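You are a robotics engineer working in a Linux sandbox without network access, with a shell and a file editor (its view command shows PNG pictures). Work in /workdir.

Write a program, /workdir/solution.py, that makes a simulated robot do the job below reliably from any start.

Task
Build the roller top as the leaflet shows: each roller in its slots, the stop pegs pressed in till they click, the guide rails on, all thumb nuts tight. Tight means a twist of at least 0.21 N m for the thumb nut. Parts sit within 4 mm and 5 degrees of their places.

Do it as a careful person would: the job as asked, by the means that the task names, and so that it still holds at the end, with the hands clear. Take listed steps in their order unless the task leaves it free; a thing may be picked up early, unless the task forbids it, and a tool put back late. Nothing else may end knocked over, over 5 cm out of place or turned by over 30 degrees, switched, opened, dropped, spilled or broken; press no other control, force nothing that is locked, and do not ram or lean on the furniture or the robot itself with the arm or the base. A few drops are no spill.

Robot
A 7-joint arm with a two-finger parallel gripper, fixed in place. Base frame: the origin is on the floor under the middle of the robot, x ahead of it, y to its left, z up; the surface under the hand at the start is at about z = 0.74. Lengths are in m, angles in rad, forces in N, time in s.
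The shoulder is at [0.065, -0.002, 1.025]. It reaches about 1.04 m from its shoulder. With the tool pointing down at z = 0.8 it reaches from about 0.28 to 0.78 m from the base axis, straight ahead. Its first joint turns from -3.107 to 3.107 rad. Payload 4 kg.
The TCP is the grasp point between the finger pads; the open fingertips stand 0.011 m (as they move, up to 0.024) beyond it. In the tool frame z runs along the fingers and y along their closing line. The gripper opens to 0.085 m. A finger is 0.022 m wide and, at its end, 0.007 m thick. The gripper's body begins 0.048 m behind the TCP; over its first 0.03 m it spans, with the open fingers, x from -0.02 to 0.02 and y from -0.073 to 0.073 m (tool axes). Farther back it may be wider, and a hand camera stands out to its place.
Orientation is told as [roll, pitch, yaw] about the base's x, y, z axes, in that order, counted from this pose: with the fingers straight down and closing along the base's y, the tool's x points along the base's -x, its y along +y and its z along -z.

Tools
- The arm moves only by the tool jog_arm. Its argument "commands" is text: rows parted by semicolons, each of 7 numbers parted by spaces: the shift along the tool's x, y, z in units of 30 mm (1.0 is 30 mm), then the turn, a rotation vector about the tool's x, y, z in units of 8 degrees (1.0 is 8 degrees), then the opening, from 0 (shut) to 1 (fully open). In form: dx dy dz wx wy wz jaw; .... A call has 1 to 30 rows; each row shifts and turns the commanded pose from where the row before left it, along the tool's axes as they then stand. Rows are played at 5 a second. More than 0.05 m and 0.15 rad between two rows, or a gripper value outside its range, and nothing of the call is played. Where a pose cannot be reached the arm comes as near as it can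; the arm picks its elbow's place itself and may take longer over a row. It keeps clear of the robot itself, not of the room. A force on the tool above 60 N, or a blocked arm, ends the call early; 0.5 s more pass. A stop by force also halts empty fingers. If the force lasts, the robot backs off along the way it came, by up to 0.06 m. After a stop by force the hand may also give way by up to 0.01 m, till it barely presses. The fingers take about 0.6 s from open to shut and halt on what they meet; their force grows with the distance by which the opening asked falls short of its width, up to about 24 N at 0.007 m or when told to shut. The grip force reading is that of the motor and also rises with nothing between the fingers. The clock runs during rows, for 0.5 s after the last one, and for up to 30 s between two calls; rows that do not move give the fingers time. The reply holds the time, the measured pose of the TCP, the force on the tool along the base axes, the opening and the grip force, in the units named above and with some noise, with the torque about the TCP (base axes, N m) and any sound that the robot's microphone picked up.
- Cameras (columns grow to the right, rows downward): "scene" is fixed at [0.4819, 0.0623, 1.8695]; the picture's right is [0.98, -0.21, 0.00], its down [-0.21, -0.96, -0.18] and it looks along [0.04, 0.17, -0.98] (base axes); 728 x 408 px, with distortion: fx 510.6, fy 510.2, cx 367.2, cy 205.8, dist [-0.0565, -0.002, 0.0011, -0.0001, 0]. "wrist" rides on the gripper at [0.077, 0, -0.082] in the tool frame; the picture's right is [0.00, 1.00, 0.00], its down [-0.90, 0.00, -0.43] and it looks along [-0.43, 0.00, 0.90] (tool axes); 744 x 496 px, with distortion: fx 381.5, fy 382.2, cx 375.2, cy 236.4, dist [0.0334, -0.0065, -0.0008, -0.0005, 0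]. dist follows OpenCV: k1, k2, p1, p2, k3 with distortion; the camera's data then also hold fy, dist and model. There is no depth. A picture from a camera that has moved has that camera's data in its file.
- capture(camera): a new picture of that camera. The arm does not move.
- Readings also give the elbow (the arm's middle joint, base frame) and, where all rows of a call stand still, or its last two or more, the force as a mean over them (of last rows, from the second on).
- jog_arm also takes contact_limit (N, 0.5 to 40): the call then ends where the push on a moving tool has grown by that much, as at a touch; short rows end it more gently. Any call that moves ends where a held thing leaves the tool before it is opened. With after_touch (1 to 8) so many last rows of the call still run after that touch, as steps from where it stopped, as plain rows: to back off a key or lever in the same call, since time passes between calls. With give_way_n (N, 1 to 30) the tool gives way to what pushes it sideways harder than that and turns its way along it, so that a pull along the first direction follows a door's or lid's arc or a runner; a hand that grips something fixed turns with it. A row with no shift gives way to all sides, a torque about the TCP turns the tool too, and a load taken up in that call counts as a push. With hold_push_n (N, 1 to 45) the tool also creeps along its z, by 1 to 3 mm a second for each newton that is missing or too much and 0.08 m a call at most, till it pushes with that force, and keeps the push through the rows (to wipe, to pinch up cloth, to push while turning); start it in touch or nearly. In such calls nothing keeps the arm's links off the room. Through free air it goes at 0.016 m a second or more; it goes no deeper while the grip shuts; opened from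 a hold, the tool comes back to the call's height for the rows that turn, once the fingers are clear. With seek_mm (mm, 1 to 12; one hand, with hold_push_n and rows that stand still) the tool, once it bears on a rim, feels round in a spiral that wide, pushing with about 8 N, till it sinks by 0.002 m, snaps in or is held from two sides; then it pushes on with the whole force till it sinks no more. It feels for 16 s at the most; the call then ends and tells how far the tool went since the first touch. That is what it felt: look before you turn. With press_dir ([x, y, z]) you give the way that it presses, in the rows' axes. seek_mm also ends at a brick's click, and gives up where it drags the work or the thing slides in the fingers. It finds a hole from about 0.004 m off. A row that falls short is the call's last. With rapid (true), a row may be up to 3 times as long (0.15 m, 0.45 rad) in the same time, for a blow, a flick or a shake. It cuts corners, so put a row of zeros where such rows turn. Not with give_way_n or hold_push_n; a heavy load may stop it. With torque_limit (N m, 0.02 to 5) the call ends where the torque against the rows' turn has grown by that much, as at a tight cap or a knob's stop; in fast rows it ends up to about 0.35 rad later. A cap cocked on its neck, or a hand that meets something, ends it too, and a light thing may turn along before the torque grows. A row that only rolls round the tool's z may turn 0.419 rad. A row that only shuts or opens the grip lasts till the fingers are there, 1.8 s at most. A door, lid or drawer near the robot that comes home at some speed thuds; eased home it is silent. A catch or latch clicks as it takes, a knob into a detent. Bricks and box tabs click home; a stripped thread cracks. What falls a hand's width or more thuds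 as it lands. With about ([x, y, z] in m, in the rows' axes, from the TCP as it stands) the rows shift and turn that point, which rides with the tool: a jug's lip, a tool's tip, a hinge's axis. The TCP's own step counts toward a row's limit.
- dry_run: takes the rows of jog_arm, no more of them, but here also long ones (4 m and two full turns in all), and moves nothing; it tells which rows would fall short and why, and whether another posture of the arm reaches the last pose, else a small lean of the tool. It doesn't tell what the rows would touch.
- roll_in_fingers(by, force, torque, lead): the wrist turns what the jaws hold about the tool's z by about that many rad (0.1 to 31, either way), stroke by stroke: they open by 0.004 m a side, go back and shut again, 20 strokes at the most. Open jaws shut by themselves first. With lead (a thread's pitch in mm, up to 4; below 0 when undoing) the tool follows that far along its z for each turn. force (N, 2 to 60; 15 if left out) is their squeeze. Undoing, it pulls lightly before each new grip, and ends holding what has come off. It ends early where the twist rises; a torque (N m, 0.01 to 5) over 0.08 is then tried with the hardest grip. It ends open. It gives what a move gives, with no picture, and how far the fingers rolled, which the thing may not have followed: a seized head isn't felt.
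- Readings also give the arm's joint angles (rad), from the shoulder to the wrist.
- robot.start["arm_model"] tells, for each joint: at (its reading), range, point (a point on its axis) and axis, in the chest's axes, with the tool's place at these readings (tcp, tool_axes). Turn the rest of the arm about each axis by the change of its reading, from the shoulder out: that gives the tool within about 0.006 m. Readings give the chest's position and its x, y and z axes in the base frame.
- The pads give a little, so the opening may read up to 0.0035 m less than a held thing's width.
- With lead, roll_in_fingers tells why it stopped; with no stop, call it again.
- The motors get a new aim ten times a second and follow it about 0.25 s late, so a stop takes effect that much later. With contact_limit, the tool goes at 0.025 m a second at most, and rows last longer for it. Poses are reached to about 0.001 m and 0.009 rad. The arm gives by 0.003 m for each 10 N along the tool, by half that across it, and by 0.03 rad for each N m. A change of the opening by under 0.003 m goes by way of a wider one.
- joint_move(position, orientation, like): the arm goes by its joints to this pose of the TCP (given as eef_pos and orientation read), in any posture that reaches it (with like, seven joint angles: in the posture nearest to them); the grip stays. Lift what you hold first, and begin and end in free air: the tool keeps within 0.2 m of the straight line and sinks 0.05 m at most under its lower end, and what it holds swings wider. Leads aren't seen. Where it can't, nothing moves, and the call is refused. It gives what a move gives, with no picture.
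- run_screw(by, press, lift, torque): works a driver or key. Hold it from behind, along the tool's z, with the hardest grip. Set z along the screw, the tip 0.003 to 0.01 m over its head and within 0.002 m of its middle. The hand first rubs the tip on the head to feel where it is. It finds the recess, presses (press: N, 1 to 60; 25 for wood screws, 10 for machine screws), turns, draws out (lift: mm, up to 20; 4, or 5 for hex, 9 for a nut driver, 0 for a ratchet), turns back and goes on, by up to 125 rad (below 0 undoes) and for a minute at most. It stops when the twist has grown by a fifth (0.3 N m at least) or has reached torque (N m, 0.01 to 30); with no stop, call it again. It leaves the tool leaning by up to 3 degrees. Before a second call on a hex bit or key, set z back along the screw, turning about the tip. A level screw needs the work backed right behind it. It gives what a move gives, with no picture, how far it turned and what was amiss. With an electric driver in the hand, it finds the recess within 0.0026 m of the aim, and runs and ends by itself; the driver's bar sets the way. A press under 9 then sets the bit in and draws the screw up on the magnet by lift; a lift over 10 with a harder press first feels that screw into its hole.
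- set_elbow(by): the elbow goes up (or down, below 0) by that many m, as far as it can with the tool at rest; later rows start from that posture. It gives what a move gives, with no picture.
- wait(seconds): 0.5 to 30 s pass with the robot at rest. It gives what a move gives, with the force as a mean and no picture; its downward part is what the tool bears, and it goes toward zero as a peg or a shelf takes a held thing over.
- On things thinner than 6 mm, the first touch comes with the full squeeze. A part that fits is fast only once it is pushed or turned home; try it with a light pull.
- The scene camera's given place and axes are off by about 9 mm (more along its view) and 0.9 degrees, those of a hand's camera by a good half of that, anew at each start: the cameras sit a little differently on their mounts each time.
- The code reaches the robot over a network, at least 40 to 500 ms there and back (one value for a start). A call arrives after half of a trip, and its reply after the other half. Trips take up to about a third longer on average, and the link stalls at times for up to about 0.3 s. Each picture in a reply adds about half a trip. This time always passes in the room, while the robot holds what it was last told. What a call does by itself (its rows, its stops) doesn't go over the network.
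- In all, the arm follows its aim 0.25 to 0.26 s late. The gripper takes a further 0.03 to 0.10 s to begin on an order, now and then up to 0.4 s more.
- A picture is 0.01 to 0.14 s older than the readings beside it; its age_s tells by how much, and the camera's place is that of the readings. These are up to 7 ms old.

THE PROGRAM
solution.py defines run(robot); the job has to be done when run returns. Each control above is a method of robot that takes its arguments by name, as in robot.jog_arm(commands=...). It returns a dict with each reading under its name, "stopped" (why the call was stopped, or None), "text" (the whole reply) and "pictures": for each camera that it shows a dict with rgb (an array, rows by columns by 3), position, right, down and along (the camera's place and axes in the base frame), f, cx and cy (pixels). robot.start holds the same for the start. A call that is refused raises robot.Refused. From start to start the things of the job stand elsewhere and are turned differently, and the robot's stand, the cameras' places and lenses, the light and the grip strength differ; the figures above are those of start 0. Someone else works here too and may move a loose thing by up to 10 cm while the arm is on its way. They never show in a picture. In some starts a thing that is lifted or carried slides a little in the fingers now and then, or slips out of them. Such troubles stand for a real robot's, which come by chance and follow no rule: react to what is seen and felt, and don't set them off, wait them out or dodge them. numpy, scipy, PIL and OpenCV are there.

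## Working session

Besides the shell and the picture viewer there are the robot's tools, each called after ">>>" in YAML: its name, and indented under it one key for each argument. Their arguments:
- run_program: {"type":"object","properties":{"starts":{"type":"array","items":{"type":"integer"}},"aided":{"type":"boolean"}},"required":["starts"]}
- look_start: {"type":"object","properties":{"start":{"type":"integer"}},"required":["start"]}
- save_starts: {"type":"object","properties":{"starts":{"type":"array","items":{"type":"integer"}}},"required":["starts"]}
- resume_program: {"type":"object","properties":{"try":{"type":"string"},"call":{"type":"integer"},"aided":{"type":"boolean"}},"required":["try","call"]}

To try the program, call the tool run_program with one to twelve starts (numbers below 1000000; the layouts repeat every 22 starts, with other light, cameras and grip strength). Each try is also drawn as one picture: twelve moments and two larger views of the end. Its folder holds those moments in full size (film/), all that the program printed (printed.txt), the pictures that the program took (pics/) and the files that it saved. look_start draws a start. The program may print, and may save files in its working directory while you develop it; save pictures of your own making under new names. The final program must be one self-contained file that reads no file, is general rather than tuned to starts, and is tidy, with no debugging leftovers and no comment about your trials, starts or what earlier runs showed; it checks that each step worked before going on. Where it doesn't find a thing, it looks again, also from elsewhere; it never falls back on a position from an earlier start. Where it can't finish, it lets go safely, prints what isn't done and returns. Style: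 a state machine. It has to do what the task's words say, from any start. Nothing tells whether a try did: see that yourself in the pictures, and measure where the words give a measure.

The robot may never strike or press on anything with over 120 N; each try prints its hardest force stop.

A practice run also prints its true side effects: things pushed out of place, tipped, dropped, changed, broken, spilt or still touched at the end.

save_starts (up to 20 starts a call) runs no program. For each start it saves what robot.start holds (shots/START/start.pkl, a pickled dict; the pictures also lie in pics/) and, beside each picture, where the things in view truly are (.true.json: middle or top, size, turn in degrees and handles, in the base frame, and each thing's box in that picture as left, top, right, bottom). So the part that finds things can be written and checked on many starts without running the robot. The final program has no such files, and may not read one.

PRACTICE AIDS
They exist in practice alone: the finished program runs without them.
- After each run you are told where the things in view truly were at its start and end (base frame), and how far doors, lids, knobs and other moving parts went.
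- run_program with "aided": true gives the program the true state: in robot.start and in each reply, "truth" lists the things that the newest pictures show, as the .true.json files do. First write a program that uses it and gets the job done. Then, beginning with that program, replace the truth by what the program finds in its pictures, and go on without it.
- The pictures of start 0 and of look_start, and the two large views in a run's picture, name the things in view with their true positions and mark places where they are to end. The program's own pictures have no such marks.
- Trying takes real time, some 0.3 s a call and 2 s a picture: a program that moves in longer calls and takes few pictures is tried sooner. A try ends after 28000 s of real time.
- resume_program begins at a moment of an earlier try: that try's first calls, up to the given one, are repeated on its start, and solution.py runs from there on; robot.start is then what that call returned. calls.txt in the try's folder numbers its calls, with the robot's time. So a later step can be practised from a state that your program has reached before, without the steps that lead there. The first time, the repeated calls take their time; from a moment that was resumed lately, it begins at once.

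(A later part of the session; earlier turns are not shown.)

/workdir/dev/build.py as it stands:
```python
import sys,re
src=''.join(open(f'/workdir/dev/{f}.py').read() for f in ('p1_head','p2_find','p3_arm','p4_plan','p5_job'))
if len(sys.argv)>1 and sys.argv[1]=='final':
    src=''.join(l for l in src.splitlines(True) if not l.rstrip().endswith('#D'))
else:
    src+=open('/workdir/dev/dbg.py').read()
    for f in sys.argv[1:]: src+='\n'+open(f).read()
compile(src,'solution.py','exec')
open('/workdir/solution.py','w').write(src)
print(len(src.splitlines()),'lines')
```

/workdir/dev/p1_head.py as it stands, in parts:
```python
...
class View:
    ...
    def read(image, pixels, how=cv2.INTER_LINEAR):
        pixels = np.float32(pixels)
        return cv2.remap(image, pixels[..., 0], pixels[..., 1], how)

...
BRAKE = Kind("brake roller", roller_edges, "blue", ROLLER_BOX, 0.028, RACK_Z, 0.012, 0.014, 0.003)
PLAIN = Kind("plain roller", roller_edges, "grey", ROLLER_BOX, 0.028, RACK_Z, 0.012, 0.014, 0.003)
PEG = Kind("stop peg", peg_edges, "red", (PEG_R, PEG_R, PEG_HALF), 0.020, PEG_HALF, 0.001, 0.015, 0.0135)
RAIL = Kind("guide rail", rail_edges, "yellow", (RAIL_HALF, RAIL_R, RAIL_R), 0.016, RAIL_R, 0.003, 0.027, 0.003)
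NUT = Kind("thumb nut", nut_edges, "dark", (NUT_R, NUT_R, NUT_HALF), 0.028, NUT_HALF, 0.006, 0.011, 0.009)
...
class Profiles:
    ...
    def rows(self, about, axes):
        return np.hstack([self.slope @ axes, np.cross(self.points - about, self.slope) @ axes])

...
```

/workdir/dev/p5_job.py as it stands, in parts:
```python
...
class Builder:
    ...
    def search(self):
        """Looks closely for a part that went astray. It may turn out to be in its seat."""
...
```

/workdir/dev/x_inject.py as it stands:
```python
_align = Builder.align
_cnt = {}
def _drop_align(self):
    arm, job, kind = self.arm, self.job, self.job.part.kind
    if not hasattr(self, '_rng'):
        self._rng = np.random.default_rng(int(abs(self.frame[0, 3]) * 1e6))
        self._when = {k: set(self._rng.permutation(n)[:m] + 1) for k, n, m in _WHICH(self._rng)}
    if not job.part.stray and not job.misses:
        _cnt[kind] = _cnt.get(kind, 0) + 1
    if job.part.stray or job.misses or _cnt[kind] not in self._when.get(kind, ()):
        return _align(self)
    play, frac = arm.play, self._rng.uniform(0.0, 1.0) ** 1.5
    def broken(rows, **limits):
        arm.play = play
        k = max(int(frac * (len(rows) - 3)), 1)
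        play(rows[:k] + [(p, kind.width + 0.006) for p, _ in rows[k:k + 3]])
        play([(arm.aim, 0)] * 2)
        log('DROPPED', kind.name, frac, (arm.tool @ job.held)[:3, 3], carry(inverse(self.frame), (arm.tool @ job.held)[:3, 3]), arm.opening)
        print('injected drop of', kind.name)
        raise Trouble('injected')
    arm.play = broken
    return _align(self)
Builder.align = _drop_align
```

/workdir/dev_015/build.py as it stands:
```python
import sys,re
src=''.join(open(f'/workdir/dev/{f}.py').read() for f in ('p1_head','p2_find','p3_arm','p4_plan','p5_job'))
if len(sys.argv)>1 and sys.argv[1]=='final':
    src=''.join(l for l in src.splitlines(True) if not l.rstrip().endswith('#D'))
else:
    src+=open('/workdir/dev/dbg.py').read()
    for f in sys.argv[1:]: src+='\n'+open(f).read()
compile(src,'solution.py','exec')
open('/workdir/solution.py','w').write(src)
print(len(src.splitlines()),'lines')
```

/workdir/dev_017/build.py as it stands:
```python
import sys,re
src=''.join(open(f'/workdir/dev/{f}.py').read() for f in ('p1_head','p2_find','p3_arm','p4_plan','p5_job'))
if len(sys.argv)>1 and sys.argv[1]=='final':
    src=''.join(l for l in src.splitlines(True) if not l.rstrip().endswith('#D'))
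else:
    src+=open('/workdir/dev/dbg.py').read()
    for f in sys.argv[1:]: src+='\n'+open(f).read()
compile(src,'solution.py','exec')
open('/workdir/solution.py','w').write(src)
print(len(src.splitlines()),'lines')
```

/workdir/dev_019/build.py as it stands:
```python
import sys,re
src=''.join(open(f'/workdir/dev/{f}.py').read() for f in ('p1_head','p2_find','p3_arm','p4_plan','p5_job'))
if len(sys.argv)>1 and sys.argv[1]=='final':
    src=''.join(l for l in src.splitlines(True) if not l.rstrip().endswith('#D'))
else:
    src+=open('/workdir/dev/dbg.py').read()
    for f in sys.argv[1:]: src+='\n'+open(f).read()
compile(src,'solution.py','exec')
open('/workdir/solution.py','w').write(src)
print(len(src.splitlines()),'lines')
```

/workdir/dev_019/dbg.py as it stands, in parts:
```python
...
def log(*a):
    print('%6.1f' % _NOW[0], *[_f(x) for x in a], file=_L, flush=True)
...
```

```bash
cd /workdir && python3 - <<'E'
import re,glob,collections
for kind in ('thumb nut','stop peg','guide rail','roller'):
    n=0; rows=[]
    for r in sorted(glob.glob('runs/01[5-7]*')+glob.glob('runs/02*')):
        try: L=open(r+'/log.txt').read()
        except FileNotFoundError: continue
        for m in re.finditer(r'== PLACE \((?:\w+ )?%s.*?(?=\n *\S+ == )'%kind,L,re.S):
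            n+=1; s=m.group(0)
            ev=[re.sub(r'stopped in row \d+: |; the commanded.*?one','',l[7:])[:95] for l in s.split('\n') if re.search(r'^ *\S+ (gap|pushed|sought|swung|on stud|TROUBLE)',l)]
            if any(re.match('pushed|sought|TROUBLE|on stud False',e) for e in ev): rows.append(r[5:]+' '+' | '.join(ev))
    print(kind,n,len(rows))
    if kind!='roller':
        for x in rows: print('   ',x[:260])
E
```

```text
thumb nut 128 67
    015_start125 gap True 10.97 | sought 6.18 it sank and bears again, or is held from two sides (0.0004 -0.0009 -0.0048) | on stud False [-0.5 -0.6 1.30 4.90 -3.46 0] | TROUBLE the thumb nut did not go into the rear right stud
    015_start125 gap True 10.75 | sought 5.75 it sank and bears again, or is held from two sides (0.0006 -0.001 -0.005) | on stud True [-0.4 -0.7 1.90 5.75 -4.00 0.979]
    015_start125 gap True 9.66 | sought 5.33 None (-0.0003 0 -0.0005) | on stud True [-0.1 -0.1 -0.1 4.93 -3.75 4.29]
    015_start126 gap True 9.86 | sought 4.56 it sank and bears again, or is held from two sides (-0.0028 -0.0008 -0.0006) | on stud True [-0.6 -0.5 0.8 2.62 -1.77 -0.0495]
    015_start126 gap True 9.39 | sought 4.08 it sank and bears again, or is held from two sides (-0.0022 -0.0006 -0.0004) | on stud True [0 0 0 0 0 2.00]
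    015_start126 gap True 9.82 | sought 4.72 it sank and bears again, or is held from two sides (-0.0029 -0.001 -0.0051) | on stud True [0 0 0.1 0.7802 0.6255 0]
    015_start126 gap True 7.71 | on stud False [-2.60 -3.70 1.10 0 0 0] | sought 2.70 it sank and bears again, or is held from two sides (-0.0013 -0.0009 -0.0048) | on stud True [0 0 0 0 0 0]
    015_start127 gap True 10.70 | sought 5.60 it sank and bears again, or is held from two sides (-0.0006 -0.0019 -0.0051) | on stud True [0.1 0 0.8 -0 -0 -2.00]
    015_start128 gap True 9.85 | sought 5.35 it sank and bears again, or is held from two sides (-0.0002 -0.0009 -0.0045) | on stud True [-0.1 -0.1 0.3 0 0 0]
    015_start128 gap True 9.70 | sought 5.30 it sank and bears again, or is held from two sides (0.0001 -0.0005 -0.0043) | on stud True [-0.2 -0.5 0.8 4.95 -4.95 -0.084]
    015_start129 gap True 10.58 | sought 5.77 it sank and bears again, or is held from two sides (-0.0006 -0.0002 -0.0045) | on stud True [0 0 0 0 0 0]
    015_start129 gap True 9.90 | sought 4.38 it sank and bears again, or is held from two sides (-0.0004 -0.0009 -0.0008) | on stud True [0 0 0 -1.28 1.53 0.01]
    015_start129 gap True 10.16 | sought 5.36 it sank and bears again, or is held from two sides (-0.0002 -0.002 -0.005) | on stud True [0 -0.1 0.1 0.749 0.6625 -0]
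    015_start130 gap True 8.08 | on stud False [-3.80 -2.50 1.80 0 0 0] | sought 4.07 it sank and bears again, or is held from two sides (-0.0001 -0.0001 -0.0002) | on stud True [0 0 -0.1 1.28 -1.53 1.99]
    015_start130 gap True 9.91 | sought 5.31 it sank and bears again, or is held from two sides (-0.0009 -0.0008 -0.0045) | on stud True [0.1 0 0 0 0 0]
    015_start131 gap True 9.32 | sought 4.12 it sank and bears again, or is held from two sides (-0.0021 -0.0021 -0.0051) | on stud True [-0.3 -0.1 0.1 -0.7237 0.6901 1.99]
    015_start131 gap True 9.91 | sought 4.81 it sank and bears again, or is held from two sides (0.0009 -0.0016 -0.0051) | on stud True [0 0 0 0.7635 -2.10 -0.031]
    015_start131 gap True 10.38 | sought 5.18 it sank and bears again, or is held from two sides (-0.0014 -0.0026 -0.0051) | on stud False [-0.2 -0.6 0.8 6.55 -6.17 0.919] | TROUBLE the thumb nut did not go into the rear right stud
    015_start131 gap True 9.88 | sought 4.68 it sank and bears again, or is held from two sides (0.0006 -0.003 -0.0051) | on stud False [-0.7 -0.5 2.10 4.40 -5.54 -0.1225] | TROUBLE the thumb nut did not go into the rear right stud
    015_start131 gap True 9.49 | sought 4.49 it sank and bears again, or is held from two sides (-0.0028 -0.0011 -0.0052) | on stud True [-0.6 -0.3 0.5 0 0 0]
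    015_start131 gap True 5.57 | on stud False [0 0 0 -1.50 2.78 1.10] | sought 5.40 it sank and bears again, or is held from two sides (-0.0001 0 -0.0002) | on stud False [0 0 0 0.0334 2.82 2.22] | TROUBLE the thumb nut did not go into the front left stud
    015_start131 gap True 5.21 | on stud False [0.1 0 0 2.04 2.18 2.27] | sought 5.14 it sank and bears again, or is held from two sides (-0.0002 -0.0001 0) | on stud True [0.1 0 0.1 -0.7639 2.10 2.10]
    015_start132 gap True 10.14 | sought 4.93 it sank and bears again, or is held from two sides (0.001 -0.0017 -0.0052) | on stud True [-0.2 -0.1 0 -1.57 1.23 -0.986]
    015_start132 gap True 5.52 | on stud False [0 0 0 -1.58 1.23 -0] | sought 5.07 None (-0.0011 -0.0006 -0.0006) | on stud False [0.1 -0.1 0 -1.70 4.08 5.67] | TROUBLE the thumb nut did not go into the front left stud
    017_start133 gap True 9.61 | sought 4.71 it sank and bears again, or is held from two sides (-0.0016 0.0017 -0.005) | on stud True [0 0 0 0 0 0]
    017_start133 gap True 9.66 | sought 5.06 it sank and bears again, or is held from two sides (-0.0007 0.0011 -0.0047) | on stud True [-0.1 0.6 0.7 0 0 0]
    017_start133 gap True 11.16 | sought 6.06 it sank and bears again, or is held from two sides (0.0011 0.001 -0.005) | on stud True [0.4 -0.3 0.8 3.23 6.52 -0.126]
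    017_start134 gap True 10.35 | sought 4.75 it sank and bears again, or is held from two sides (-0.0012 -0.0009 -0.005) | on stud True [-0.9 -0.5 2.30 6.07 -9.39 -0.165]
    017_start135 gap True 12.97 | sought 7.67 it sank and bears again, or is held from two sides (-0.0002 -0.0026 -0.0051) | on stud True [-0.1 0 0 0.6705 -2.13 -0.009]
    017_start135 gap True 12.76 | sought 7.66 it sank and bears again, or is held from two sides (0.0001 -0.0024 -0.0052) | on stud True [0 0 0 0 0 0]
    017_start135 gap True 11.13 | sought 6.64 it sank and bears again, or is held from two sides (0.0006 0.0005 0.0001) | on stud True [-0.2 -0.5 1.20 4.13 -5.74 -0.0945]
    017_start135 gap True 10.23 | sought 6.13 it sank and bears again, or is held from two sides (-0.0006 0.0003 -0.0042) | on stud True [0.4 0.5 1.00 -7.69 5.09 -0.027]
    017_start136 gap True 9.62 | sought 4.56 None (-0.0009 -0.0013 -0.0004) | on stud True [0.1 0 0 -0.4273 2.19 3.12]
    017_start136 gap True 9.28 | sought 4.68 it sank and bears again, or is held from two sides (-0.0006 0.0002 -0.0041) | on stud True [0 0 0 0 0 0]
    017_start137 gap True 8.28 | on stud False [2.20 3.10 1.00 0 0 0] | sought 3.68 it sank and bears again, or is held from two sides (0.0001 -0.0017 -0.005) | on stud True [0 0 0 0 0 0]
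    017_start137 gap True 9.45 | sought 5.06 None (0.0001 -0.0001 -0.0004) | on stud True [0 -0.1 0 1.31 -1.51 2.95]
    017_start138 gap True 8.39 | on stud False [-3.50 -4.20 0.6 0.6128 0.7902 -0] | sought 3.39 it sank and bears again, or is held from two sides (0.0001 -0.001 -0.0044) | on stud True [0 0 0 0 0 0]
    017_start138 gap True 10.56 | sought 5.25 it sank and bears again, or is held from two sides (0.0001 -0.0022 -0.0051) | on stud True [-0.3 -0.2 0 0 0 0]
    017_start138 gap True 11.96 | sought 6.96 it sank and bears again, or is held from two sides (-0.0002 -0.003 -0.005) | on stud True [0 0 0 -1.57 1.24 0.024]
    017_start139 gap True 10.24 | sought 5.54 it sank and bears again, or is held from two sides (-0.0008 0.0007 -0.0046) | on stud True [0 0 0 0 0 0]
    017_start140 gap True 10.34 | sought 5.54 it sank and bears again, or is held from two sides (0 -0.001 -0.0049) | on stud True [0 0 0 0 -0 2.00]
    017_start140 gap True 10.08 | sought 4.88 it sank and bears again, or is held from two sides (0.0012 -0.0016 -0.0049) | on stud True [-0.1 0 0 0 0 0]
    017_start141 gap True 10.21 | sought 5.41 it sank and bears again, or is held from two sides (-0.0007 -0.001 -0.0046) | on stud True [0 0 -0.1 0 0 0]
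    017_start141 gap True 11.41 | sought 6.11 it sank and bears again, or is held from two sides (0.0001 -0.0015 -0.0051) | on stud True [-0.4 -0.2 0.5 0 0 0]
    017_start141 gap True 10.16 | sought 4.66 it sank and bears again, or is held from two sides (-0.002 -0.0017 -0.0054) | on stud True [0 0.1 -0.1 -1.47 1.36 -2.01]
    017_start141 gap True 10.08 | sought 4.68 it sank and bears again, or is held from two sides (-0.0011 -0.0016 -0.0051) | on stud True [-0.1 -0.3 0.5 -1.75 0.9382 -1.21]
    017_start142 gap True 11.15 | sought 6.25 it sank and bears again, or is held from two sides (0.0012 -0.0023 -0.0051) | on stud True [0 0 0 0.8128 -0.5823 -0.016]
    017_start142 gap True 10.76 | sought 5.76 it sank and bears again, or is held from two sides (0.0012 -0.0018 -0.0051) | on stud True [0 0 0 0 0 0]
    017_start142 gap True 8.67 | on stud False [2.90 -1.70 1.50 1.63 -1.16 -0] | sought 4.77 None (-0.0005 -0.0013 -0.0005) | on stud True [-0.1 -0.1 0 4.05 -2.93 1.00]
    017_start143 gap True 8.79 | on stud False [-3.80 -3.30 0.7 1.59 1.21 0] | sought 3.59 None (0 -0.0001 -0.0006) | on stud True [-0.7 -1.50 0.1 -1.03 -1.98 -4.00]
    020_start180 gap True 10.80 | sought 5.81 it sank and bears again, or is held from two sides (0.0015 0.0014 -0.0052) | on stud True [0 0 0 -2.79 0.4196 0.1937]
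    020_start180 gap True 11.23 | sought 6.03 it sank and bears again, or is held from two sides (0.0016 0.0006 -0.005) | on stud True [0.1 -0.4 1.20 0 0 0]
    020_start182 gap True 9.23 | sought 4.64 it sank and bears again, or is held from two sides (-0.0014 0 -0.0045) | on stud True [0 0 0 -0 -0 2.00]
    020_start183 gap True 11.28 | sought 5.88 None (0.0001 0.0001 -0.0008) | on stud True [0 0 -0.1 -8.29 5.94 -1.10]
    020_start184 gap True 11.56 | sought 6.85 it sank and bears again, or is held from two sides (-0.0003 -0.0009 -0.0042) | on stud True [-0.1 -0.1 0 0 0 0]
    020_start184 gap True 8.91 | on stud False [-4.10 -1.50 3.50 2.80 0.4277 -0.006] | sought 5.61 None (-0.0001 -0.0001 -0.0007) | on stud True [0 0 0 -1.22 -1.59 -5.00]
    020_start184 gap True 12.58 | sought 7.48 it sank and bears again, or is held from two sides (0.0008 -0.0018 -0.005) | on stud True [0 0 0 0 0 0]
    020_start185 gap True 9.53 | sought 5.14 None (-0.0002 -0.0001 -0.0007) | on stud True [0.1 0 0 0 0 0]
    021_start186 gap True 11.60 | sought 5.60 it sank and bears again, or is held from two sides (-0.0001 -0.0021 -0.005) | on stud True [0.1 -0.2 1.40 0 0 0]
    021_start188 gap True 10.19 | sought 4.99 it sank and bears again, or is held from two sides (0.0004 -0.0027 -0.0051) | on stud True [0.1 0 0 0 0 -2.00]
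    021_start188 gap True 9.13 | sought 5.63 it sank and bears again, or is held from two sides (0.0004 -0.0011 -0.0002) | on stud True [0.4 0.6 0.8 -7.94 6.08 0.02]
    021_start190 gap True 12.90 | sought 8.00 it sank and bears again, or is held from two sides (-0.0019 0.002 -0.0051) | on stud True [0 0 0 -1.48 1.35 -0.028]
    021_start190 gap True 12.55 | sought 7.34 it sank and bears again, or is held from two sides (0.0001 -0.0013 -0.005) | on stud True [-0.6 0.1 1.20 -0.0676 1.41 2.00]
    021_start190 gap True 12.02 | sought 7.02 it sank and bears again, or is held from two sides (-0.0014 0.0009 -0.005) | on stud True [0 0 0 -1.49 1.33 -0.016]
    021_start191 gap True 11.91 | sought 6.61 it sank and bears again, or is held from two sides (-0.0003 -0.002 -0.0051) | on stud True [-0.2 -0.1 0 -0.8272 0.5618 0.009]
    021_start191 gap True 11.19 | sought 6.29 None (-0.0003 -0.0013 -0.0005) | on stud False [-1.70 -3.50 -0.1 -2.85 -4.11 -0] | TROUBLE the thumb nut did not go into the rear right stud
    021_start193 gap True 11.40 | sought 6.50 it sank and bears again, or is held from two sides (0.0001 -0.002 -0.005) | on stud True [-0.3 -0.4 0.8 0 0 0]
stop peg 67 1
    017_start139 gap True 14.06 | sought 5.47 it sank and bears again, or is held from two sides (0.0017 -0.0007 -0.0084)
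guide rail 66 46
    015_start123 gap True 14.07 | sought 4.51 it sank and bears again, or is held from two sides (-0.0002 0.0009 -0.0094) | swung 0.001315
    015_start124 gap True 14.01 | sought -0.5871 it sank and bears again, or is held from two sides (-0.0008 0.0005 -0.0141)
    015_start125 gap True 25.15 | sought -1.14 it sank and bears again, or is held from two sides (-0.0011 -0.0009 -0.0132)
    015_start126 gap True 14.92 | sought 5.42 it sank and bears again, or is held from two sides (-0.0004 -0.0005 -0.0077) | swung 0.6228
    015_start126 gap True 26.36 | sought 26.36 None (0.002 -0.0023 -0.0003) | swung 26.26 | sought 25.86 None (0.0011 -0.0022 -0.0004) | swung 25.76 | sought 25.36 None (0.0021 -0.0014 -0.0004) | swung 25.36 | TROUBLE the guide rail did not go into the right wall
    015_start126 gap True 26.68 | sought 25.68 None (0.0017 0.0017 -0.0004) | swung 25.48 | sought 25.18 None (0.0025 0.0018 -0.0004) | swung 23.98 | sought 1.72 it sank and bears again, or is held from two sides (0.0065 0.0025 -0.0222)
    015_start129 gap True 17.25 | sought -0.8492 it sank and bears again, or is held from two sides (0.0011 0.0001 -0.0181)
    015_start129 gap True 14.45 | sought -0.4397 it sank and bears again, or is held from two sides (-0.0008 -0.0012 -0.0146)
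    015_start130 gap True 12.98 | sought -0.9114 it sank and bears again, or is held from two sides (-0.0001 0.0008 -0.0141)
    015_start130 gap True 12.55 | sought -1.05 None (0.0001 -0.0002 -0.0004)
    015_start131 gap True 12.34 | sought -1.35 it sank and bears again, or is held from two sides (0.0006 -0.0016 -0.014)
    015_start131 gap True 12.42 | sought -1.77 it sank and bears again, or is held from two sides (-0.0004 0.0002 -0.0141)
    015_start132 gap True 10.80 | sought -1.59 it sank and bears again, or is held from two sides (0.0007 -0.0013 -0.0105)
    017_start133 gap True 13.63 | sought -0.2743 it sank and bears again, or is held from two sides (0.0002 0.0019 -0.014)
    017_start134 gap True 14.20 | sought 0.09667 it sank and bears again, or is held from two sides (-0.001 -0.0011 -0.0137)
    017_start135 gap True 12.87 | sought -0.8358 None (-0.0014 -0.0002 -0.0002)
    017_start135 gap True 17.81 | sought -0.685 it sank and bears again, or is held from two sides (0.0005 -0.001 -0.0137)
    017_start136 gap True 13.56 | sought -0.4304 it sank and bears again, or is held from two sides (-0.0005 -0.0011 -0.014)
    017_start137 gap True 14.12 | sought 0.1212 it sank and bears again, or is held from two sides (-0.0018 0.0009 -0.014)
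    017_start138 gap True 26.62 | sought -0.08222 it sank and bears again, or is held from two sides (-0.0003 -0.0014 -0.0134)
    017_start139 gap True 13.80 | sought -0.8977 it sank and bears again, or is held from two sides (-0.0006 -0.0021 -0.0141)
    017_start140 gap True 13.14 | sought -0.7561 it sank and bears again, or is held from two sides (0 0.0016 -0.014)
    017_start142 gap True 13.43 | sought -1.37 it sank and bears again, or is held from two sides (-0.0005 0.0001 -0.0146)
    017_start143 gap True 14.09 | sought -0.8063 it sank and bears again, or is held from two sides (-0.0009 0.0016 -0.0143)
    020_start180 gap True 12.52 | pushed 1.22
    020_start180 gap True 13.51 | pushed 4.91 | swung -0.3927
    020_start182 gap True 12.70 | pushed 8.40 | sought -1.20 None (0.002 -0.001 -0.0008)
    020_start182 gap True 16.49 | pushed 16.59 | sought -0.6814 it sank and bears again, or is held from two sides (-0.0012 -0.0015 -0.0173)
    020_start183 gap True 9.95 | pushed -0.3534
    020_start183 gap True 17.01 | pushed 14.31 | sought 0.1188 it sank and bears again, or is held from two sides (0.0009 -0.0009 -0.0141)
    020_start184 gap True 13.14 | pushed 12.94 | sought 12.94 it sank and bears again, or is held from two sides (-0.0013 -0.0017 0) | swung 12.83 | TROUBLE the guide rail did not go into the left wall
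    020_start184 gap True 13.42 | pushed 13.32 | sought -0.3823 it sank and bears again, or is held from two sides (0.0013 -0.0013 -0.0135)
    020_start184 gap True 26.47 | sought -1.03 it sank and bears again, or is held from two sides (-0.0004 -0.0022 -0.027)
    020_start185 gap True 13.11 | pushed -0.4898
    020_start185 gap True 3.84 | pushed 0.6444
    021_start186 gap True 13.57 | pushed 13.57 | sought -0.4293 it sank and bears again, or is held from two sides (-0.0014 0.0013 -0.014)
    021_start188 gap True 3.68 | pushed -1.72
    021_start188 gap True 4.19 | pushed 4.19 | swung -0.4047
    021_start190 gap True 15.49 | pushed 14.99 | sought 1.39 it sank and bears again, or is held from two sides (0.0008 -0.0013 -0.0001)
    021_start190 gap True 10.40 | pushed -0.00431
    021_start191 gap True 13.36 | pushed 0.3604
    021_start191 gap True 14.47 | pushed 1.07
    021_start192 gap True 4.89 | pushed 4.89 | swung 0.392
    021_start192 gap True 14.33 | pushed 12.73 | sought -0.2662 None (0.0005 -0.0001 -0.0003)
    021_start193 gap True 13.70 | pushed 12.00 | sought 0.8967 None (0.0002 -0.0021 -0.0007)
    021_start193 gap True 13.36 | pushed 0.161
roller 264 16
```

```bash
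cd /workdir && cat > dev/x_all.py <<'E'
def _WHICH(rng): return [(BRAKE, 2, 1) if rng.random() < 0.2 else (PLAIN, 5, 1), (PEG, 2, 2), (RAIL, 2, 2), (NUT, 4, 2)]
E
python3 dev/build.py dev/x_inject.py dev/x_all.py
```

```text
1914 lines
```

>>> run_program:
  starts: [194,195,196,197,198,199,220,221]
  aided: true

```text
start 194: the program ran to its end; ended at 1391 s after 563 calls; force stops 0; side effects: none; picture: runs/022_start194/film.png
truly, at the start (base frame, m): roller frame middle [0.591, 0.268, 0.77], turned -45.0 degrees; plain roller middle [0.349, 0.6, 0.76], turned -56.0 degrees; plain roller middle [0.417, 0.5, 0.76], turned -56.0 degrees; plain roller middle [0.764, 0.118, 0.76], turned -49.0 degrees; brake roller middle [0.451, 0.451, 0.76], turned -56.0 degrees; plain roller middle [0.842, 0.027, 0.76], turned -49.0 degrees; plain roller middle [0.383, 0.55, 0.76], turned -56.0 degrees; brake roller middle [0.803, 0.073, 0.76], turned -49.0 degrees; guide rail middle [0.39, 0.165, 0.748], turned 131.0 degrees; guide rail middle [0.445, 0.244, 0.748], turned -45.0 degrees; thumb nut middle [0.244, 0.382, 0.748], turned 49.0 degrees; thumb nut middle [0.231, 0.466, 0.748], turned -178.0 degrees; thumb nut middle [0.2, 0.35, 0.748], turned 120.0 degrees; thumb nut middle [0.181, 0.424, 0.748], turned 1.0 degrees; stop peg middle [0.736, -0.023, 0.765], turned -21.0 degrees; stop peg middle [0.684, -0.161, 0.765], turned -123.0 degrees
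truly, at the end (base frame, m): roller frame middle [0.591, 0.268, 0.77], turned -45.0 degrees; plain roller middle [0.484, 0.374, 0.764], turned -45.0 degrees; plain roller middle [0.547, 0.312, 0.764], turned -45.0 degrees; plain roller middle [0.641, 0.22, 0.764], turned -45.0 degrees; brake roller middle [0.672, 0.187, 0.764], turned -45.0 degrees; plain roller middle [0.516, 0.344, 0.764], turned -45.0 degrees; plain roller middle [0.609, 0.249, 0.764], turned -45.0 degrees; brake roller middle [0.579, 0.28, 0.764], turned -45.0 degrees; guide rail middle [0.541, 0.217, 0.782], turned 135.0 degrees; guide rail middle [0.643, 0.319, 0.782], turned -45.0 degrees; thumb nut middle [0.733, 0.229, 0.798], turned -24.0 degrees; thumb nut middle [0.631, 0.126, 0.798], turned 81.0 degrees; thumb nut middle [0.449, 0.307, 0.798], turned 57.0 degrees; thumb nut middle [0.552, 0.409, 0.798], turned -87.0 degrees; stop peg middle [0.723, 0.176, 0.777], turned -4.0 degrees; stop peg middle [0.683, 0.136, 0.777], turned -85.0 degrees
injected drop of plain roller
ALIGN: injected
injected drop of stop peg
ALIGN: injected
injected drop of stop peg
ALIGN: injected
injected drop of guide rail
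ALIGN: injected
injected drop of guide rail
ALIGN: injected
injected drop of thumb nut
ALIGN: injected
injected drop of thumb nut
ALIGN: injected
The roller top is built.

start 195: the program ran to its end; ended at 1992 s after 631 calls; force stops 0; side effects: none; picture: runs/022_start195/film.png
truly, at the start (base frame, m): roller frame middle [0.502, 0.4, 0.77], turned 132.0 degrees; plain roller middle [0.176, 0.644, 0.76], turned -45.0 degrees; plain roller middle [0.261, 0.56, 0.76], turned -45.0 degrees; plain roller middle [0.684, 0.206, 0.76], turned -69.0 degrees; brake roller middle [0.303, 0.517, 0.76], turned -45.0 degrees; plain roller middle [0.727, 0.094, 0.76], turned -69.0 degrees; plain roller middle [0.218, 0.602, 0.76], turned -45.0 degrees; brake roller middle [0.705, 0.15, 0.76], turned -69.0 degrees; guide rail middle [0.331, 0.331, 0.748], turned -47.0 degrees; guide rail middle [0.252, 0.235, 0.748], turned 134.0 degrees; thumb nut middle [0.094, 0.564, 0.748], turned -4.0 degrees; thumb nut middle [0.101, 0.467, 0.748], turned 57.0 degrees; thumb nut middle [0.279, 0.304, 0.748], turned -150.0 degrees; thumb nut middle [0.424, 0.154, 0.748], turned 6.0 degrees; stop peg middle [0.496, 0.115, 0.765], turned 123.0 degrees; stop peg middle [0.46, 0.094, 0.765], turned 38.0 degrees
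truly, at the end (base frame, m): roller frame middle [0.502, 0.399, 0.77], turned 132.0 degrees; plain roller middle [0.454, 0.452, 0.764], turned 132.0 degrees; plain roller middle [0.572, 0.32, 0.764], turned -48.0 degrees; plain roller middle [0.542, 0.353, 0.764], turned -48.0 degrees; brake roller middle [0.426, 0.485, 0.764], turned -48.0 degrees; plain roller middle [0.602, 0.288, 0.764], turned -48.0 degrees; plain roller middle [0.484, 0.419, 0.764], turned -48.0 degrees; brake roller middle [0.514, 0.385, 0.764], turned -48.0 degrees; guide rail middle [0.556, 0.448, 0.782], turned -48.0 degrees; guide rail middle [0.448, 0.352, 0.782], turned 132.0 degrees; thumb nut middle [0.641, 0.352, 0.798], turned -100.0 degrees; thumb nut middle [0.471, 0.543, 0.798], turned 68.0 degrees; thumb nut middle [0.533, 0.256, 0.798], turned 133.0 degrees; thumb nut middle [0.363, 0.447, 0.798], turned 20.0 degrees; stop peg middle [0.418, 0.536, 0.777], turned 166.0 degrees; stop peg middle [0.376, 0.499, 0.777], turned 102.0 degrees
injected drop of plain roller
ALIGN: injected
injected drop of stop peg
ALIGN: injected
injected drop of stop peg
ALIGN: injected
injected drop of guide rail
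ALIGN: injected
injected drop of guide rail
ALIGN: injected
injected drop of thumb nut
ALIGN: injected
injected drop of thumb nut
ALIGN: injected
The roller top is built.

start 196: the program ran to its end; ended at 3533 s after 1042 calls; force stops 0; side effects: none; picture: runs/022_start196/film.png
truly, at the start (base frame, m): roller frame middle [0.548, 0.352, 0.77], turned -50.0 degrees; plain roller middle [0.272, 0.679, 0.76], turned -44.0 degrees; plain roller middle [0.359, 0.595, 0.76], turned -44.0 degrees; plain roller middle [0.701, 0.185, 0.76], turned -52.0 degrees; brake roller middle [0.402, 0.554, 0.76], turned -44.0 degrees; plain roller middle [0.775, 0.09, 0.76], turned -52.0 degrees; plain roller middle [0.315, 0.637, 0.76], turned -44.0 degrees; brake roller middle [0.738, 0.138, 0.76], turned -52.0 degrees; guide rail middle [0.436, 0.185, 0.748], turned -39.0 degrees; guide rail middle [0.458, 0.256, 0.748], turned -47.0 degrees; thumb nut middle [0.168, 0.383, 0.748], turned -66.0 degrees; thumb nut middle [0.291, 0.399, 0.748], turned -12.0 degrees; thumb nut middle [0.123, 0.49, 0.748], turned 53.0 degrees; thumb nut middle [0.303, 0.492, 0.748], turned 163.0 degrees; stop peg middle [0.867, 0.21, 0.765], turned -87.0 degrees; stop peg middle [0.72, -0.029, 0.765], turned 59.0 degrees
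truly, at the end (base frame, m): roller frame middle [0.548, 0.352, 0.77], turned -50.0 degrees; plain roller middle [0.451, 0.467, 0.764], turned -50.0 degrees; plain roller middle [0.507, 0.399, 0.764], turned -50.0 degrees; plain roller middle [0.592, 0.299, 0.764], turned -50.0 degrees; brake roller middle [0.619, 0.263, 0.764], turned -50.0 degrees; plain roller middle [0.48, 0.432, 0.764], turned -50.0 degrees; plain roller middle [0.563, 0.331, 0.764], turned -50.0 degrees; brake roller middle [0.536, 0.365, 0.764], turned -50.0 degrees; guide rail middle [0.491, 0.305, 0.782], turned -50.0 degrees; guide rail middle [0.605, 0.398, 0.782], turned -50.0 degrees; thumb nut middle [0.573, 0.207, 0.798], turned -157.0 degrees; thumb nut middle [0.522, 0.496, 0.798], turned -43.0 degrees; thumb nut middle [0.504, 0.483, 0.777], turned 20.0 degrees; thumb nut middle [0.685, 0.299, 0.798], turned 85.0 degrees; stop peg middle [0.67, 0.248, 0.777], turned 36.0 degrees; stop peg middle [0.627, 0.212, 0.777], turned 102.0 degrees
injected drop of plain roller
ALIGN: injected
injected drop of stop peg
ALIGN: injected
injected drop of stop peg
ALIGN: injected
injected drop of guide rail
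ALIGN: injected
injected drop of guide rail
ALIGN: injected
injected drop of thumb nut
ALIGN: injected
SEARCH: no thumb nut is found there
injected drop of thumb nut
ALIGN: injected
CHOOSE: no thumb nut is found within reach
CHOOSE: no thumb nut is found within reach
PICK: the thumb nut is not where it was
SEARCH: no thumb nut is found there
SEARCH: no thumb nut is found there
SEARCH: no thumb nut is found there
SEARCH: no thumb nut is found there
SEARCH: no thumb nut is found there
SEARCH: no thumb nut is found there
SEARCH: no thumb nut is found there
SEARCH: no thumb nut is found there
SEARCH: no thumb nut is found there
CHOOSE: a thumb nut is missing
SEARCH: no thumb nut is found there
CHOOSE: no thumb nut is found within reach
Not done: the thumb nut for the rear right stud

start 197: the program ran to its end; ended at 1502 s after 538 calls; force stops 0; side effects: none; picture: runs/022_start197/film.png
truly, at the start (base frame, m): roller frame middle [0.585, 0.336, 0.77], turned -43.0 degrees; plain roller middle [0.299, 0.636, 0.76], turned -38.0 degrees; plain roller middle [0.393, 0.562, 0.76], turned -38.0 degrees; plain roller middle [0.782, 0.159, 0.76], turned -43.0 degrees; brake roller middle [0.441, 0.526, 0.76], turned -38.0 degrees; plain roller middle [0.87, 0.078, 0.76], turned -43.0 degrees; plain roller middle [0.346, 0.599, 0.76], turned -38.0 degrees; brake roller middle [0.826, 0.119, 0.76], turned -43.0 degrees; guide rail middle [0.411, 0.224, 0.748], turned -45.0 degrees; guide rail middle [0.494, 0.263, 0.748], turned -46.0 degrees; thumb nut middle [0.322, 0.411, 0.748], turned 63.0 degrees; thumb nut middle [0.244, 0.358, 0.748], turned -107.0 degrees; thumb nut middle [0.12, 0.495, 0.748], turned 40.0 degrees; thumb nut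 middle [0.249, 0.479, 0.748], turned 128.0 degrees; stop peg middle [0.462, 0.226, 0.765], turned -60.0 degrees; stop peg middle [0.693, 0.06, 0.765], turned -145.0 degrees
truly, at the end (base frame, m): roller frame middle [0.585, 0.336, 0.77], turned -44.0 degrees; plain roller middle [0.476, 0.439, 0.764], turned -44.0 degrees; plain roller middle [0.605, 0.318, 0.764], turned -43.0 degrees; brake roller middle [0.668, 0.259, 0.764], turned -43.0 degrees; plain roller middle [0.637, 0.288, 0.764], turned -44.0 degrees; brake roller middle [0.573, 0.349, 0.764], turned -44.0 degrees; guide rail middle [0.487, 0.286, 0.748], turned -44.0 degrees; guide rail middle [0.515, 0.281, 0.748], turned -44.0 degrees; thumb nut middle [0.244, 0.358, 0.748], turned -107.0 degrees; thumb nut middle [0.12, 0.495, 0.748], turned 40.0 degrees; stop peg middle [0.681, 0.207, 0.777], turned -68.0 degrees; stop peg middle [0.719, 0.248, 0.777], turned -133.0 degrees
injected drop of plain roller
ALIGN: injected
PLACE: the plain roller did not go into slot 5
injected drop of stop peg
ALIGN: injected
injected drop of stop peg
ALIGN: injected
injected drop of guide rail
ALIGN: injected
PICK: the fingers did not close on the guide rail
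PICK: the fingers did not close on the guide rail
SEARCH: no guide rail is found there
PICK: the fingers met something on their way to the guide rail
PICK: the fingers did not close on the guide rail
SEARCH: no guide rail is found there
PICK: the fingers met something on their way to the guide rail
PICK: the fingers did not close on the guide rail
PICK: the fingers did not close on the guide rail
PICK: the fingers did not close on the guide rail
SEARCH: no guide rail is found there
CHOOSE: a guide rail is missing
CHOOSE: a guide rail is missing
CHOOSE: a guide rail is missing
Not done: the guide rail for the left wall, the thumb nut for the front left stud, the thumb nut for the rear left stud, the guide rail for the right wall, the thumb nut for the front right stud, the thumb nut for the rear right stud

start 198: the program ran to its end; ended at 2864 s after 905 calls; force stops 0; side effects: none; picture: runs/022_start198/film.png
truly, at the start (base frame, m): roller frame middle [0.637, 0.32, 0.77], turned -38.0 degrees; plain roller middle [0.317, 0.574, 0.76], turned -45.0 degrees; plain roller middle [0.402, 0.489, 0.76], turned -45.0 degrees; plain roller middle [0.814, 0.149, 0.76], turned -29.0 degrees; brake roller middle [0.444, 0.446, 0.76], turned -45.0 degrees; plain roller middle [0.919, 0.091, 0.76], turned -29.0 degrees; plain roller middle [0.36, 0.531, 0.76], turned -45.0 degrees; brake roller middle [0.867, 0.12, 0.76], turned -29.0 degrees; guide rail middle [0.506, 0.128, 0.748], turned -43.0 degrees; guide rail middle [0.549, 0.169, 0.748], turned -44.0 degrees; thumb nut middle [0.234, 0.454, 0.748], turned 50.0 degrees; thumb nut middle [0.266, 0.598, 0.748], turned 110.0 degrees; thumb nut middle [0.274, 0.401, 0.748], turned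 167.0 degrees; thumb nut middle [0.172, 0.414, 0.748], turned 137.0 degrees; stop peg middle [0.452, 0.107, 0.765], turned 168.0 degrees; stop peg middle [0.78, -0.03, 0.765], turned 2.0 degrees
truly, at the end (base frame, m): roller frame middle [0.637, 0.32, 0.77], turned -38.0 degrees; plain roller middle [0.518, 0.412, 0.764], turned -38.0 degrees; plain roller middle [0.588, 0.357, 0.764], turned -38.0 degrees; plain roller middle [0.554, 0.386, 0.764], turned -38.0 degrees; brake roller middle [0.727, 0.249, 0.764], turned -38.0 degrees; plain roller middle [0.693, 0.278, 0.764], turned -38.0 degrees; plain roller middle [0.657, 0.303, 0.764], turned -38.0 degrees; brake roller middle [0.623, 0.331, 0.764], turned -38.0 degrees; guide rail middle [0.593, 0.263, 0.782], turned -38.0 degrees; guide rail middle [0.682, 0.377, 0.782], turned -38.0 degrees; thumb nut middle [0.581, 0.456, 0.798], turned -53.0 degrees; thumb nut middle [0.693, 0.184, 0.798], turned 19.0 degrees; thumb nut middle [0.491, 0.341, 0.798], turned 102.0 degrees; thumb nut middle [0.582, 0.388, 0.777], turned 37.0 degrees; stop peg middle [0.779, 0.244, 0.777], turned 142.0 degrees; stop peg middle [0.744, 0.2, 0.777], turned 18.0 degrees
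injected drop of brake roller
ALIGN: injected
injected drop of stop peg
ALIGN: injected
injected drop of stop peg
ALIGN: injected
injected drop of guide rail
ALIGN: injected
injected drop of guide rail
ALIGN: injected
injected drop of thumb nut
ALIGN: injected
injected drop of thumb nut
ALIGN: injected
SEARCH: no thumb nut is found there
PICK: the thumb nut is not where it was
SEARCH: no thumb nut is found there
CHOOSE: a thumb nut is missing
SEARCH: no thumb nut is found there
SEARCH: no thumb nut is found there
CHOOSE: a thumb nut is missing
SEARCH: no thumb nut is found there
SEARCH: no thumb nut is found there
SEARCH: no thumb nut is found there
CHOOSE: a thumb nut is missing
CHOOSE: a thumb nut is missing
SEARCH: no thumb nut is found there
CHOOSE: a thumb nut is missing
Not done: the thumb nut for the front left stud

start 199: the program ran to its end; ended at 1603 s after 641 calls; force stops 0; side effects: none; picture: runs/022_start199/film.png
truly, at the start (base frame, m): roller frame middle [0.461, -0.448, 0.77], turned -132.0 degrees; plain roller middle [0.77, -0.146, 0.76], turned -133.0 degrees; plain roller middle [0.688, -0.234, 0.76], turned -133.0 degrees; plain roller middle [0.244, -0.595, 0.76], turned -124.0 degrees; brake roller middle [0.647, -0.278, 0.76], turned -133.0 degrees; plain roller middle [0.177, -0.694, 0.76], turned -124.0 degrees; plain roller middle [0.729, -0.19, 0.76], turned -133.0 degrees; brake roller middle [0.211, -0.645, 0.76], turned -124.0 degrees; guide rail middle [0.324, -0.296, 0.748], turned -135.0 degrees; guide rail middle [0.356, -0.345, 0.748], turned -134.0 degrees; thumb nut middle [0.499, -0.176, 0.748], turned 100.0 degrees; thumb nut middle [0.626, -0.07, 0.748], turned -105.0 degrees; thumb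 nut middle [0.504, -0.053, 0.748], turned -28.0 degrees; thumb nut middle [0.583, -0.17, 0.748], turned 73.0 degrees; stop peg middle [0.147, -0.434, 0.765], turned 43.0 degrees; stop peg middle [0.307, -0.748, 0.765], turned -31.0 degrees
truly, at the end (base frame, m): roller frame middle [0.461, -0.448, 0.77], turned -132.0 degrees; plain roller middle [0.562, -0.337, 0.764], turned -132.0 degrees; plain roller middle [0.503, -0.402, 0.764], turned -132.0 degrees; plain roller middle [0.444, -0.466, 0.764], turned -132.0 degrees; brake roller middle [0.384, -0.532, 0.764], turned -132.0 degrees; plain roller middle [0.412, -0.499, 0.764], turned -133.0 degrees; plain roller middle [0.532, -0.368, 0.764], turned -132.0 degrees; brake roller middle [0.472, -0.433, 0.764], turned -132.0 degrees; guide rail middle [0.515, -0.496, 0.782], turned -132.0 degrees; guide rail middle [0.407, -0.399, 0.782], turned -133.0 degrees; thumb nut middle [0.321, -0.493, 0.798], turned -2.0 degrees; thumb nut middle [0.428, -0.591, 0.798], turned 174.0 degrees; thumb nut middle [0.494, -0.304, 0.798], turned -90.0 degrees; thumb nut middle [0.601, -0.402, 0.798], turned 39.0 degrees; stop peg middle [0.334, -0.545, 0.777], turned -64.0 degrees; stop peg middle [0.375, -0.583, 0.777], turned -6.0 degrees
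injected drop of plain roller
ALIGN: injected
injected drop of stop peg
ALIGN: injected
injected drop of stop peg
ALIGN: injected
PICK: the fingers met something on their way to the stop peg
injected drop of guide rail
ALIGN: injected
injected drop of guide rail
ALIGN: injected
injected drop of thumb nut
ALIGN: injected
PICK: the thumb nut is not where it was
injected drop of thumb nut
ALIGN: injected
The roller top is built.

start 220: the program ran to its end; ended at 2939 s after 960 calls; force stops 0; side effects: none; picture: runs/022_start220/film.png
truly, at the start (base frame, m): roller frame middle [0.637, 0.32, 0.77], turned -38.0 degrees; plain roller middle [0.317, 0.574, 0.76], turned -45.0 degrees; plain roller middle [0.402, 0.489, 0.76], turned -45.0 degrees; plain roller middle [0.814, 0.149, 0.76], turned -29.0 degrees; brake roller middle [0.444, 0.446, 0.76], turned -45.0 degrees; plain roller middle [0.919, 0.091, 0.76], turned -29.0 degrees; plain roller middle [0.36, 0.531, 0.76], turned -45.0 degrees; brake roller middle [0.867, 0.12, 0.76], turned -29.0 degrees; guide rail middle [0.506, 0.128, 0.748], turned -43.0 degrees; guide rail middle [0.549, 0.169, 0.748], turned -44.0 degrees; thumb nut middle [0.234, 0.454, 0.748], turned 50.0 degrees; thumb nut middle [0.266, 0.598, 0.748], turned 110.0 degrees; thumb nut middle [0.274, 0.401, 0.748], turned 167.0 degrees; thumb nut middle [0.172, 0.414, 0.748], turned 137.0 degrees; stop peg middle [0.452, 0.107, 0.765], turned 168.0 degrees; stop peg middle [0.78, -0.03, 0.765], turned 2.0 degrees
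truly, at the end (base frame, m): roller frame middle [0.637, 0.32, 0.77], turned -38.0 degrees; plain roller middle [0.518, 0.412, 0.764], turned -38.0 degrees; plain roller middle [0.587, 0.358, 0.764], turned -38.0 degrees; plain roller middle [0.553, 0.386, 0.764], turned -38.0 degrees; brake roller middle [0.727, 0.249, 0.764], turned -38.0 degrees; plain roller middle [0.691, 0.275, 0.764], turned -38.0 degrees; plain roller middle [0.656, 0.303, 0.764], turned -38.0 degrees; brake roller middle [0.623, 0.331, 0.764], turned -38.0 degrees; guide rail middle [0.592, 0.262, 0.782], turned -38.0 degrees; guide rail middle [0.681, 0.377, 0.782], turned -38.0 degrees; thumb nut middle [0.58, 0.456, 0.798], turned -39.0 degrees; thumb nut middle [0.693, 0.184, 0.798], turned 29.0 degrees; thumb nut middle [0.491, 0.341, 0.798], turned 102.0 degrees; thumb nut middle [0.782, 0.298, 0.798], turned -6.0 degrees; stop peg middle [0.778, 0.244, 0.777], turned -163.0 degrees; stop peg middle [0.744, 0.2, 0.777], turned 24.0 degrees
injected drop of brake roller
ALIGN: injected
injected drop of stop peg
ALIGN: injected
injected drop of stop peg
ALIGN: injected
injected drop of guide rail
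ALIGN: injected
PICK: the guide rail did not come up with the hand
injected drop of guide rail
ALIGN: injected
injected drop of thumb nut
ALIGN: injected
injected drop of thumb nut
ALIGN: injected
SEARCH: no thumb nut is found there
PICK: the thumb nut is not where it was
SEARCH: no thumb nut is found there
PICK: the thumb nut is not where it was
SEARCH: no thumb nut is found there
SEARCH: no thumb nut is found there
SEARCH: no thumb nut is found there
SEARCH: no thumb nut is found there
CHOOSE: a thumb nut is missing
SEARCH: no thumb nut is found there
SEARCH: no thumb nut is found there
CHOOSE: no thumb nut is found within reach
The roller top is built.

start 221: the program ran to its end; ended at 237 s after 93 calls; force stops 0; side effects: none; picture: runs/022_start221/film.png
truly, at the start (base frame, m): roller frame middle [0.461, -0.448, 0.77], turned -132.0 degrees; plain roller middle [0.77, -0.146, 0.76], turned -133.0 degrees; plain roller middle [0.688, -0.234, 0.76], turned -133.0 degrees; plain roller middle [0.244, -0.595, 0.76], turned -124.0 degrees; brake roller middle [0.647, -0.278, 0.76], turned -133.0 degrees; plain roller middle [0.177, -0.694, 0.76], turned -124.0 degrees; plain roller middle [0.729, -0.19, 0.76], turned -133.0 degrees; brake roller middle [0.211, -0.645, 0.76], turned -124.0 degrees; guide rail middle [0.324, -0.296, 0.748], turned -135.0 degrees; guide rail middle [0.356, -0.345, 0.748], turned -134.0 degrees; thumb nut middle [0.499, -0.176, 0.748], turned 100.0 degrees; thumb nut middle [0.626, -0.07, 0.748], turned -105.0 degrees; thumb nut middle [0.504, -0.053, 0.748], turned -28.0 degrees; thumb nut middle [0.583, -0.17, 0.748], turned 73.0 degrees; stop peg middle [0.147, -0.434, 0.765], turned 43.0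 degrees; stop peg middle [0.307, -0.748, 0.765], turned -31.0 degrees
truly, at the end (base frame, m): roller frame middle [0.461, -0.448, 0.77], turned -132.0 degrees; plain roller middle [0.77, -0.146, 0.76], turned -133.0 degrees; plain roller middle [0.688, -0.234, 0.76], turned -133.0 degrees; plain roller middle [0.243, -0.597, 0.76], turned -124.0 degrees; brake roller middle [0.647, -0.278, 0.76], turned -133.0 degrees; plain roller middle [0.177, -0.694, 0.76], turned -124.0 degrees; plain roller middle [0.729, -0.19, 0.76], turned -133.0 degrees; brake roller middle [0.307, -0.568, 0.754], turned -130.0 degrees; guide rail middle [0.324, -0.296, 0.748], turned -135.0 degrees; guide rail middle [0.356, -0.345, 0.748], turned -134.0 degrees; thumb nut middle [0.499, -0.176, 0.748], turned 100.0 degrees; thumb nut middle [0.626, -0.07, 0.748], turned -105.0 degrees; thumb nut middle [0.504, -0.053, 0.748], turned -28.0 degrees; thumb nut middle [0.583, -0.17, 0.748], turned 73.0 degrees; stop peg middle [0.147, -0.434, 0.765], turned 43.0 degrees; stop peg middle [0.307, -0.748, 0.765], turned -31.0 degrees
injected drop of brake roller
ALIGN: injected
PICK: the fingers did not close on the brake roller
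PICK: the fingers met something on their way to the brake roller
PICK: the arm did not get there
RECOVER: the arm did not get there
RECOVER: the arm did not get there
RECOVER: the arm did not get there
RECOVER: the arm did not get there
RECOVER: the arm did not get there
RECOVER: the arm did not get there
RECOVER: the arm did not get there
RECOVER: the arm did not get there
RECOVER: the arm did not get there
RECOVER: the arm did not get there
RECOVER: the arm did not get there
RECOVER: the arm did not get there
RECOVER: the arm did not get there
RECOVER: the arm did not get there
Not done: the plain roller for slot 1, the plain roller for slot 2, the plain roller for slot 3, the brake roller for slot 4, the plain roller for slot 5, the plain roller for slot 6, the brake roller for slot 7, the stop peg for the left hole, the guide rail for the left wall, the thumb nut for the front left stud, the thumb nut for the rear left stud, the stop peg for the right hole, the guide rail for the right wall, the thumb nut for the front right stud, the thumb nut for the rear right stud
```

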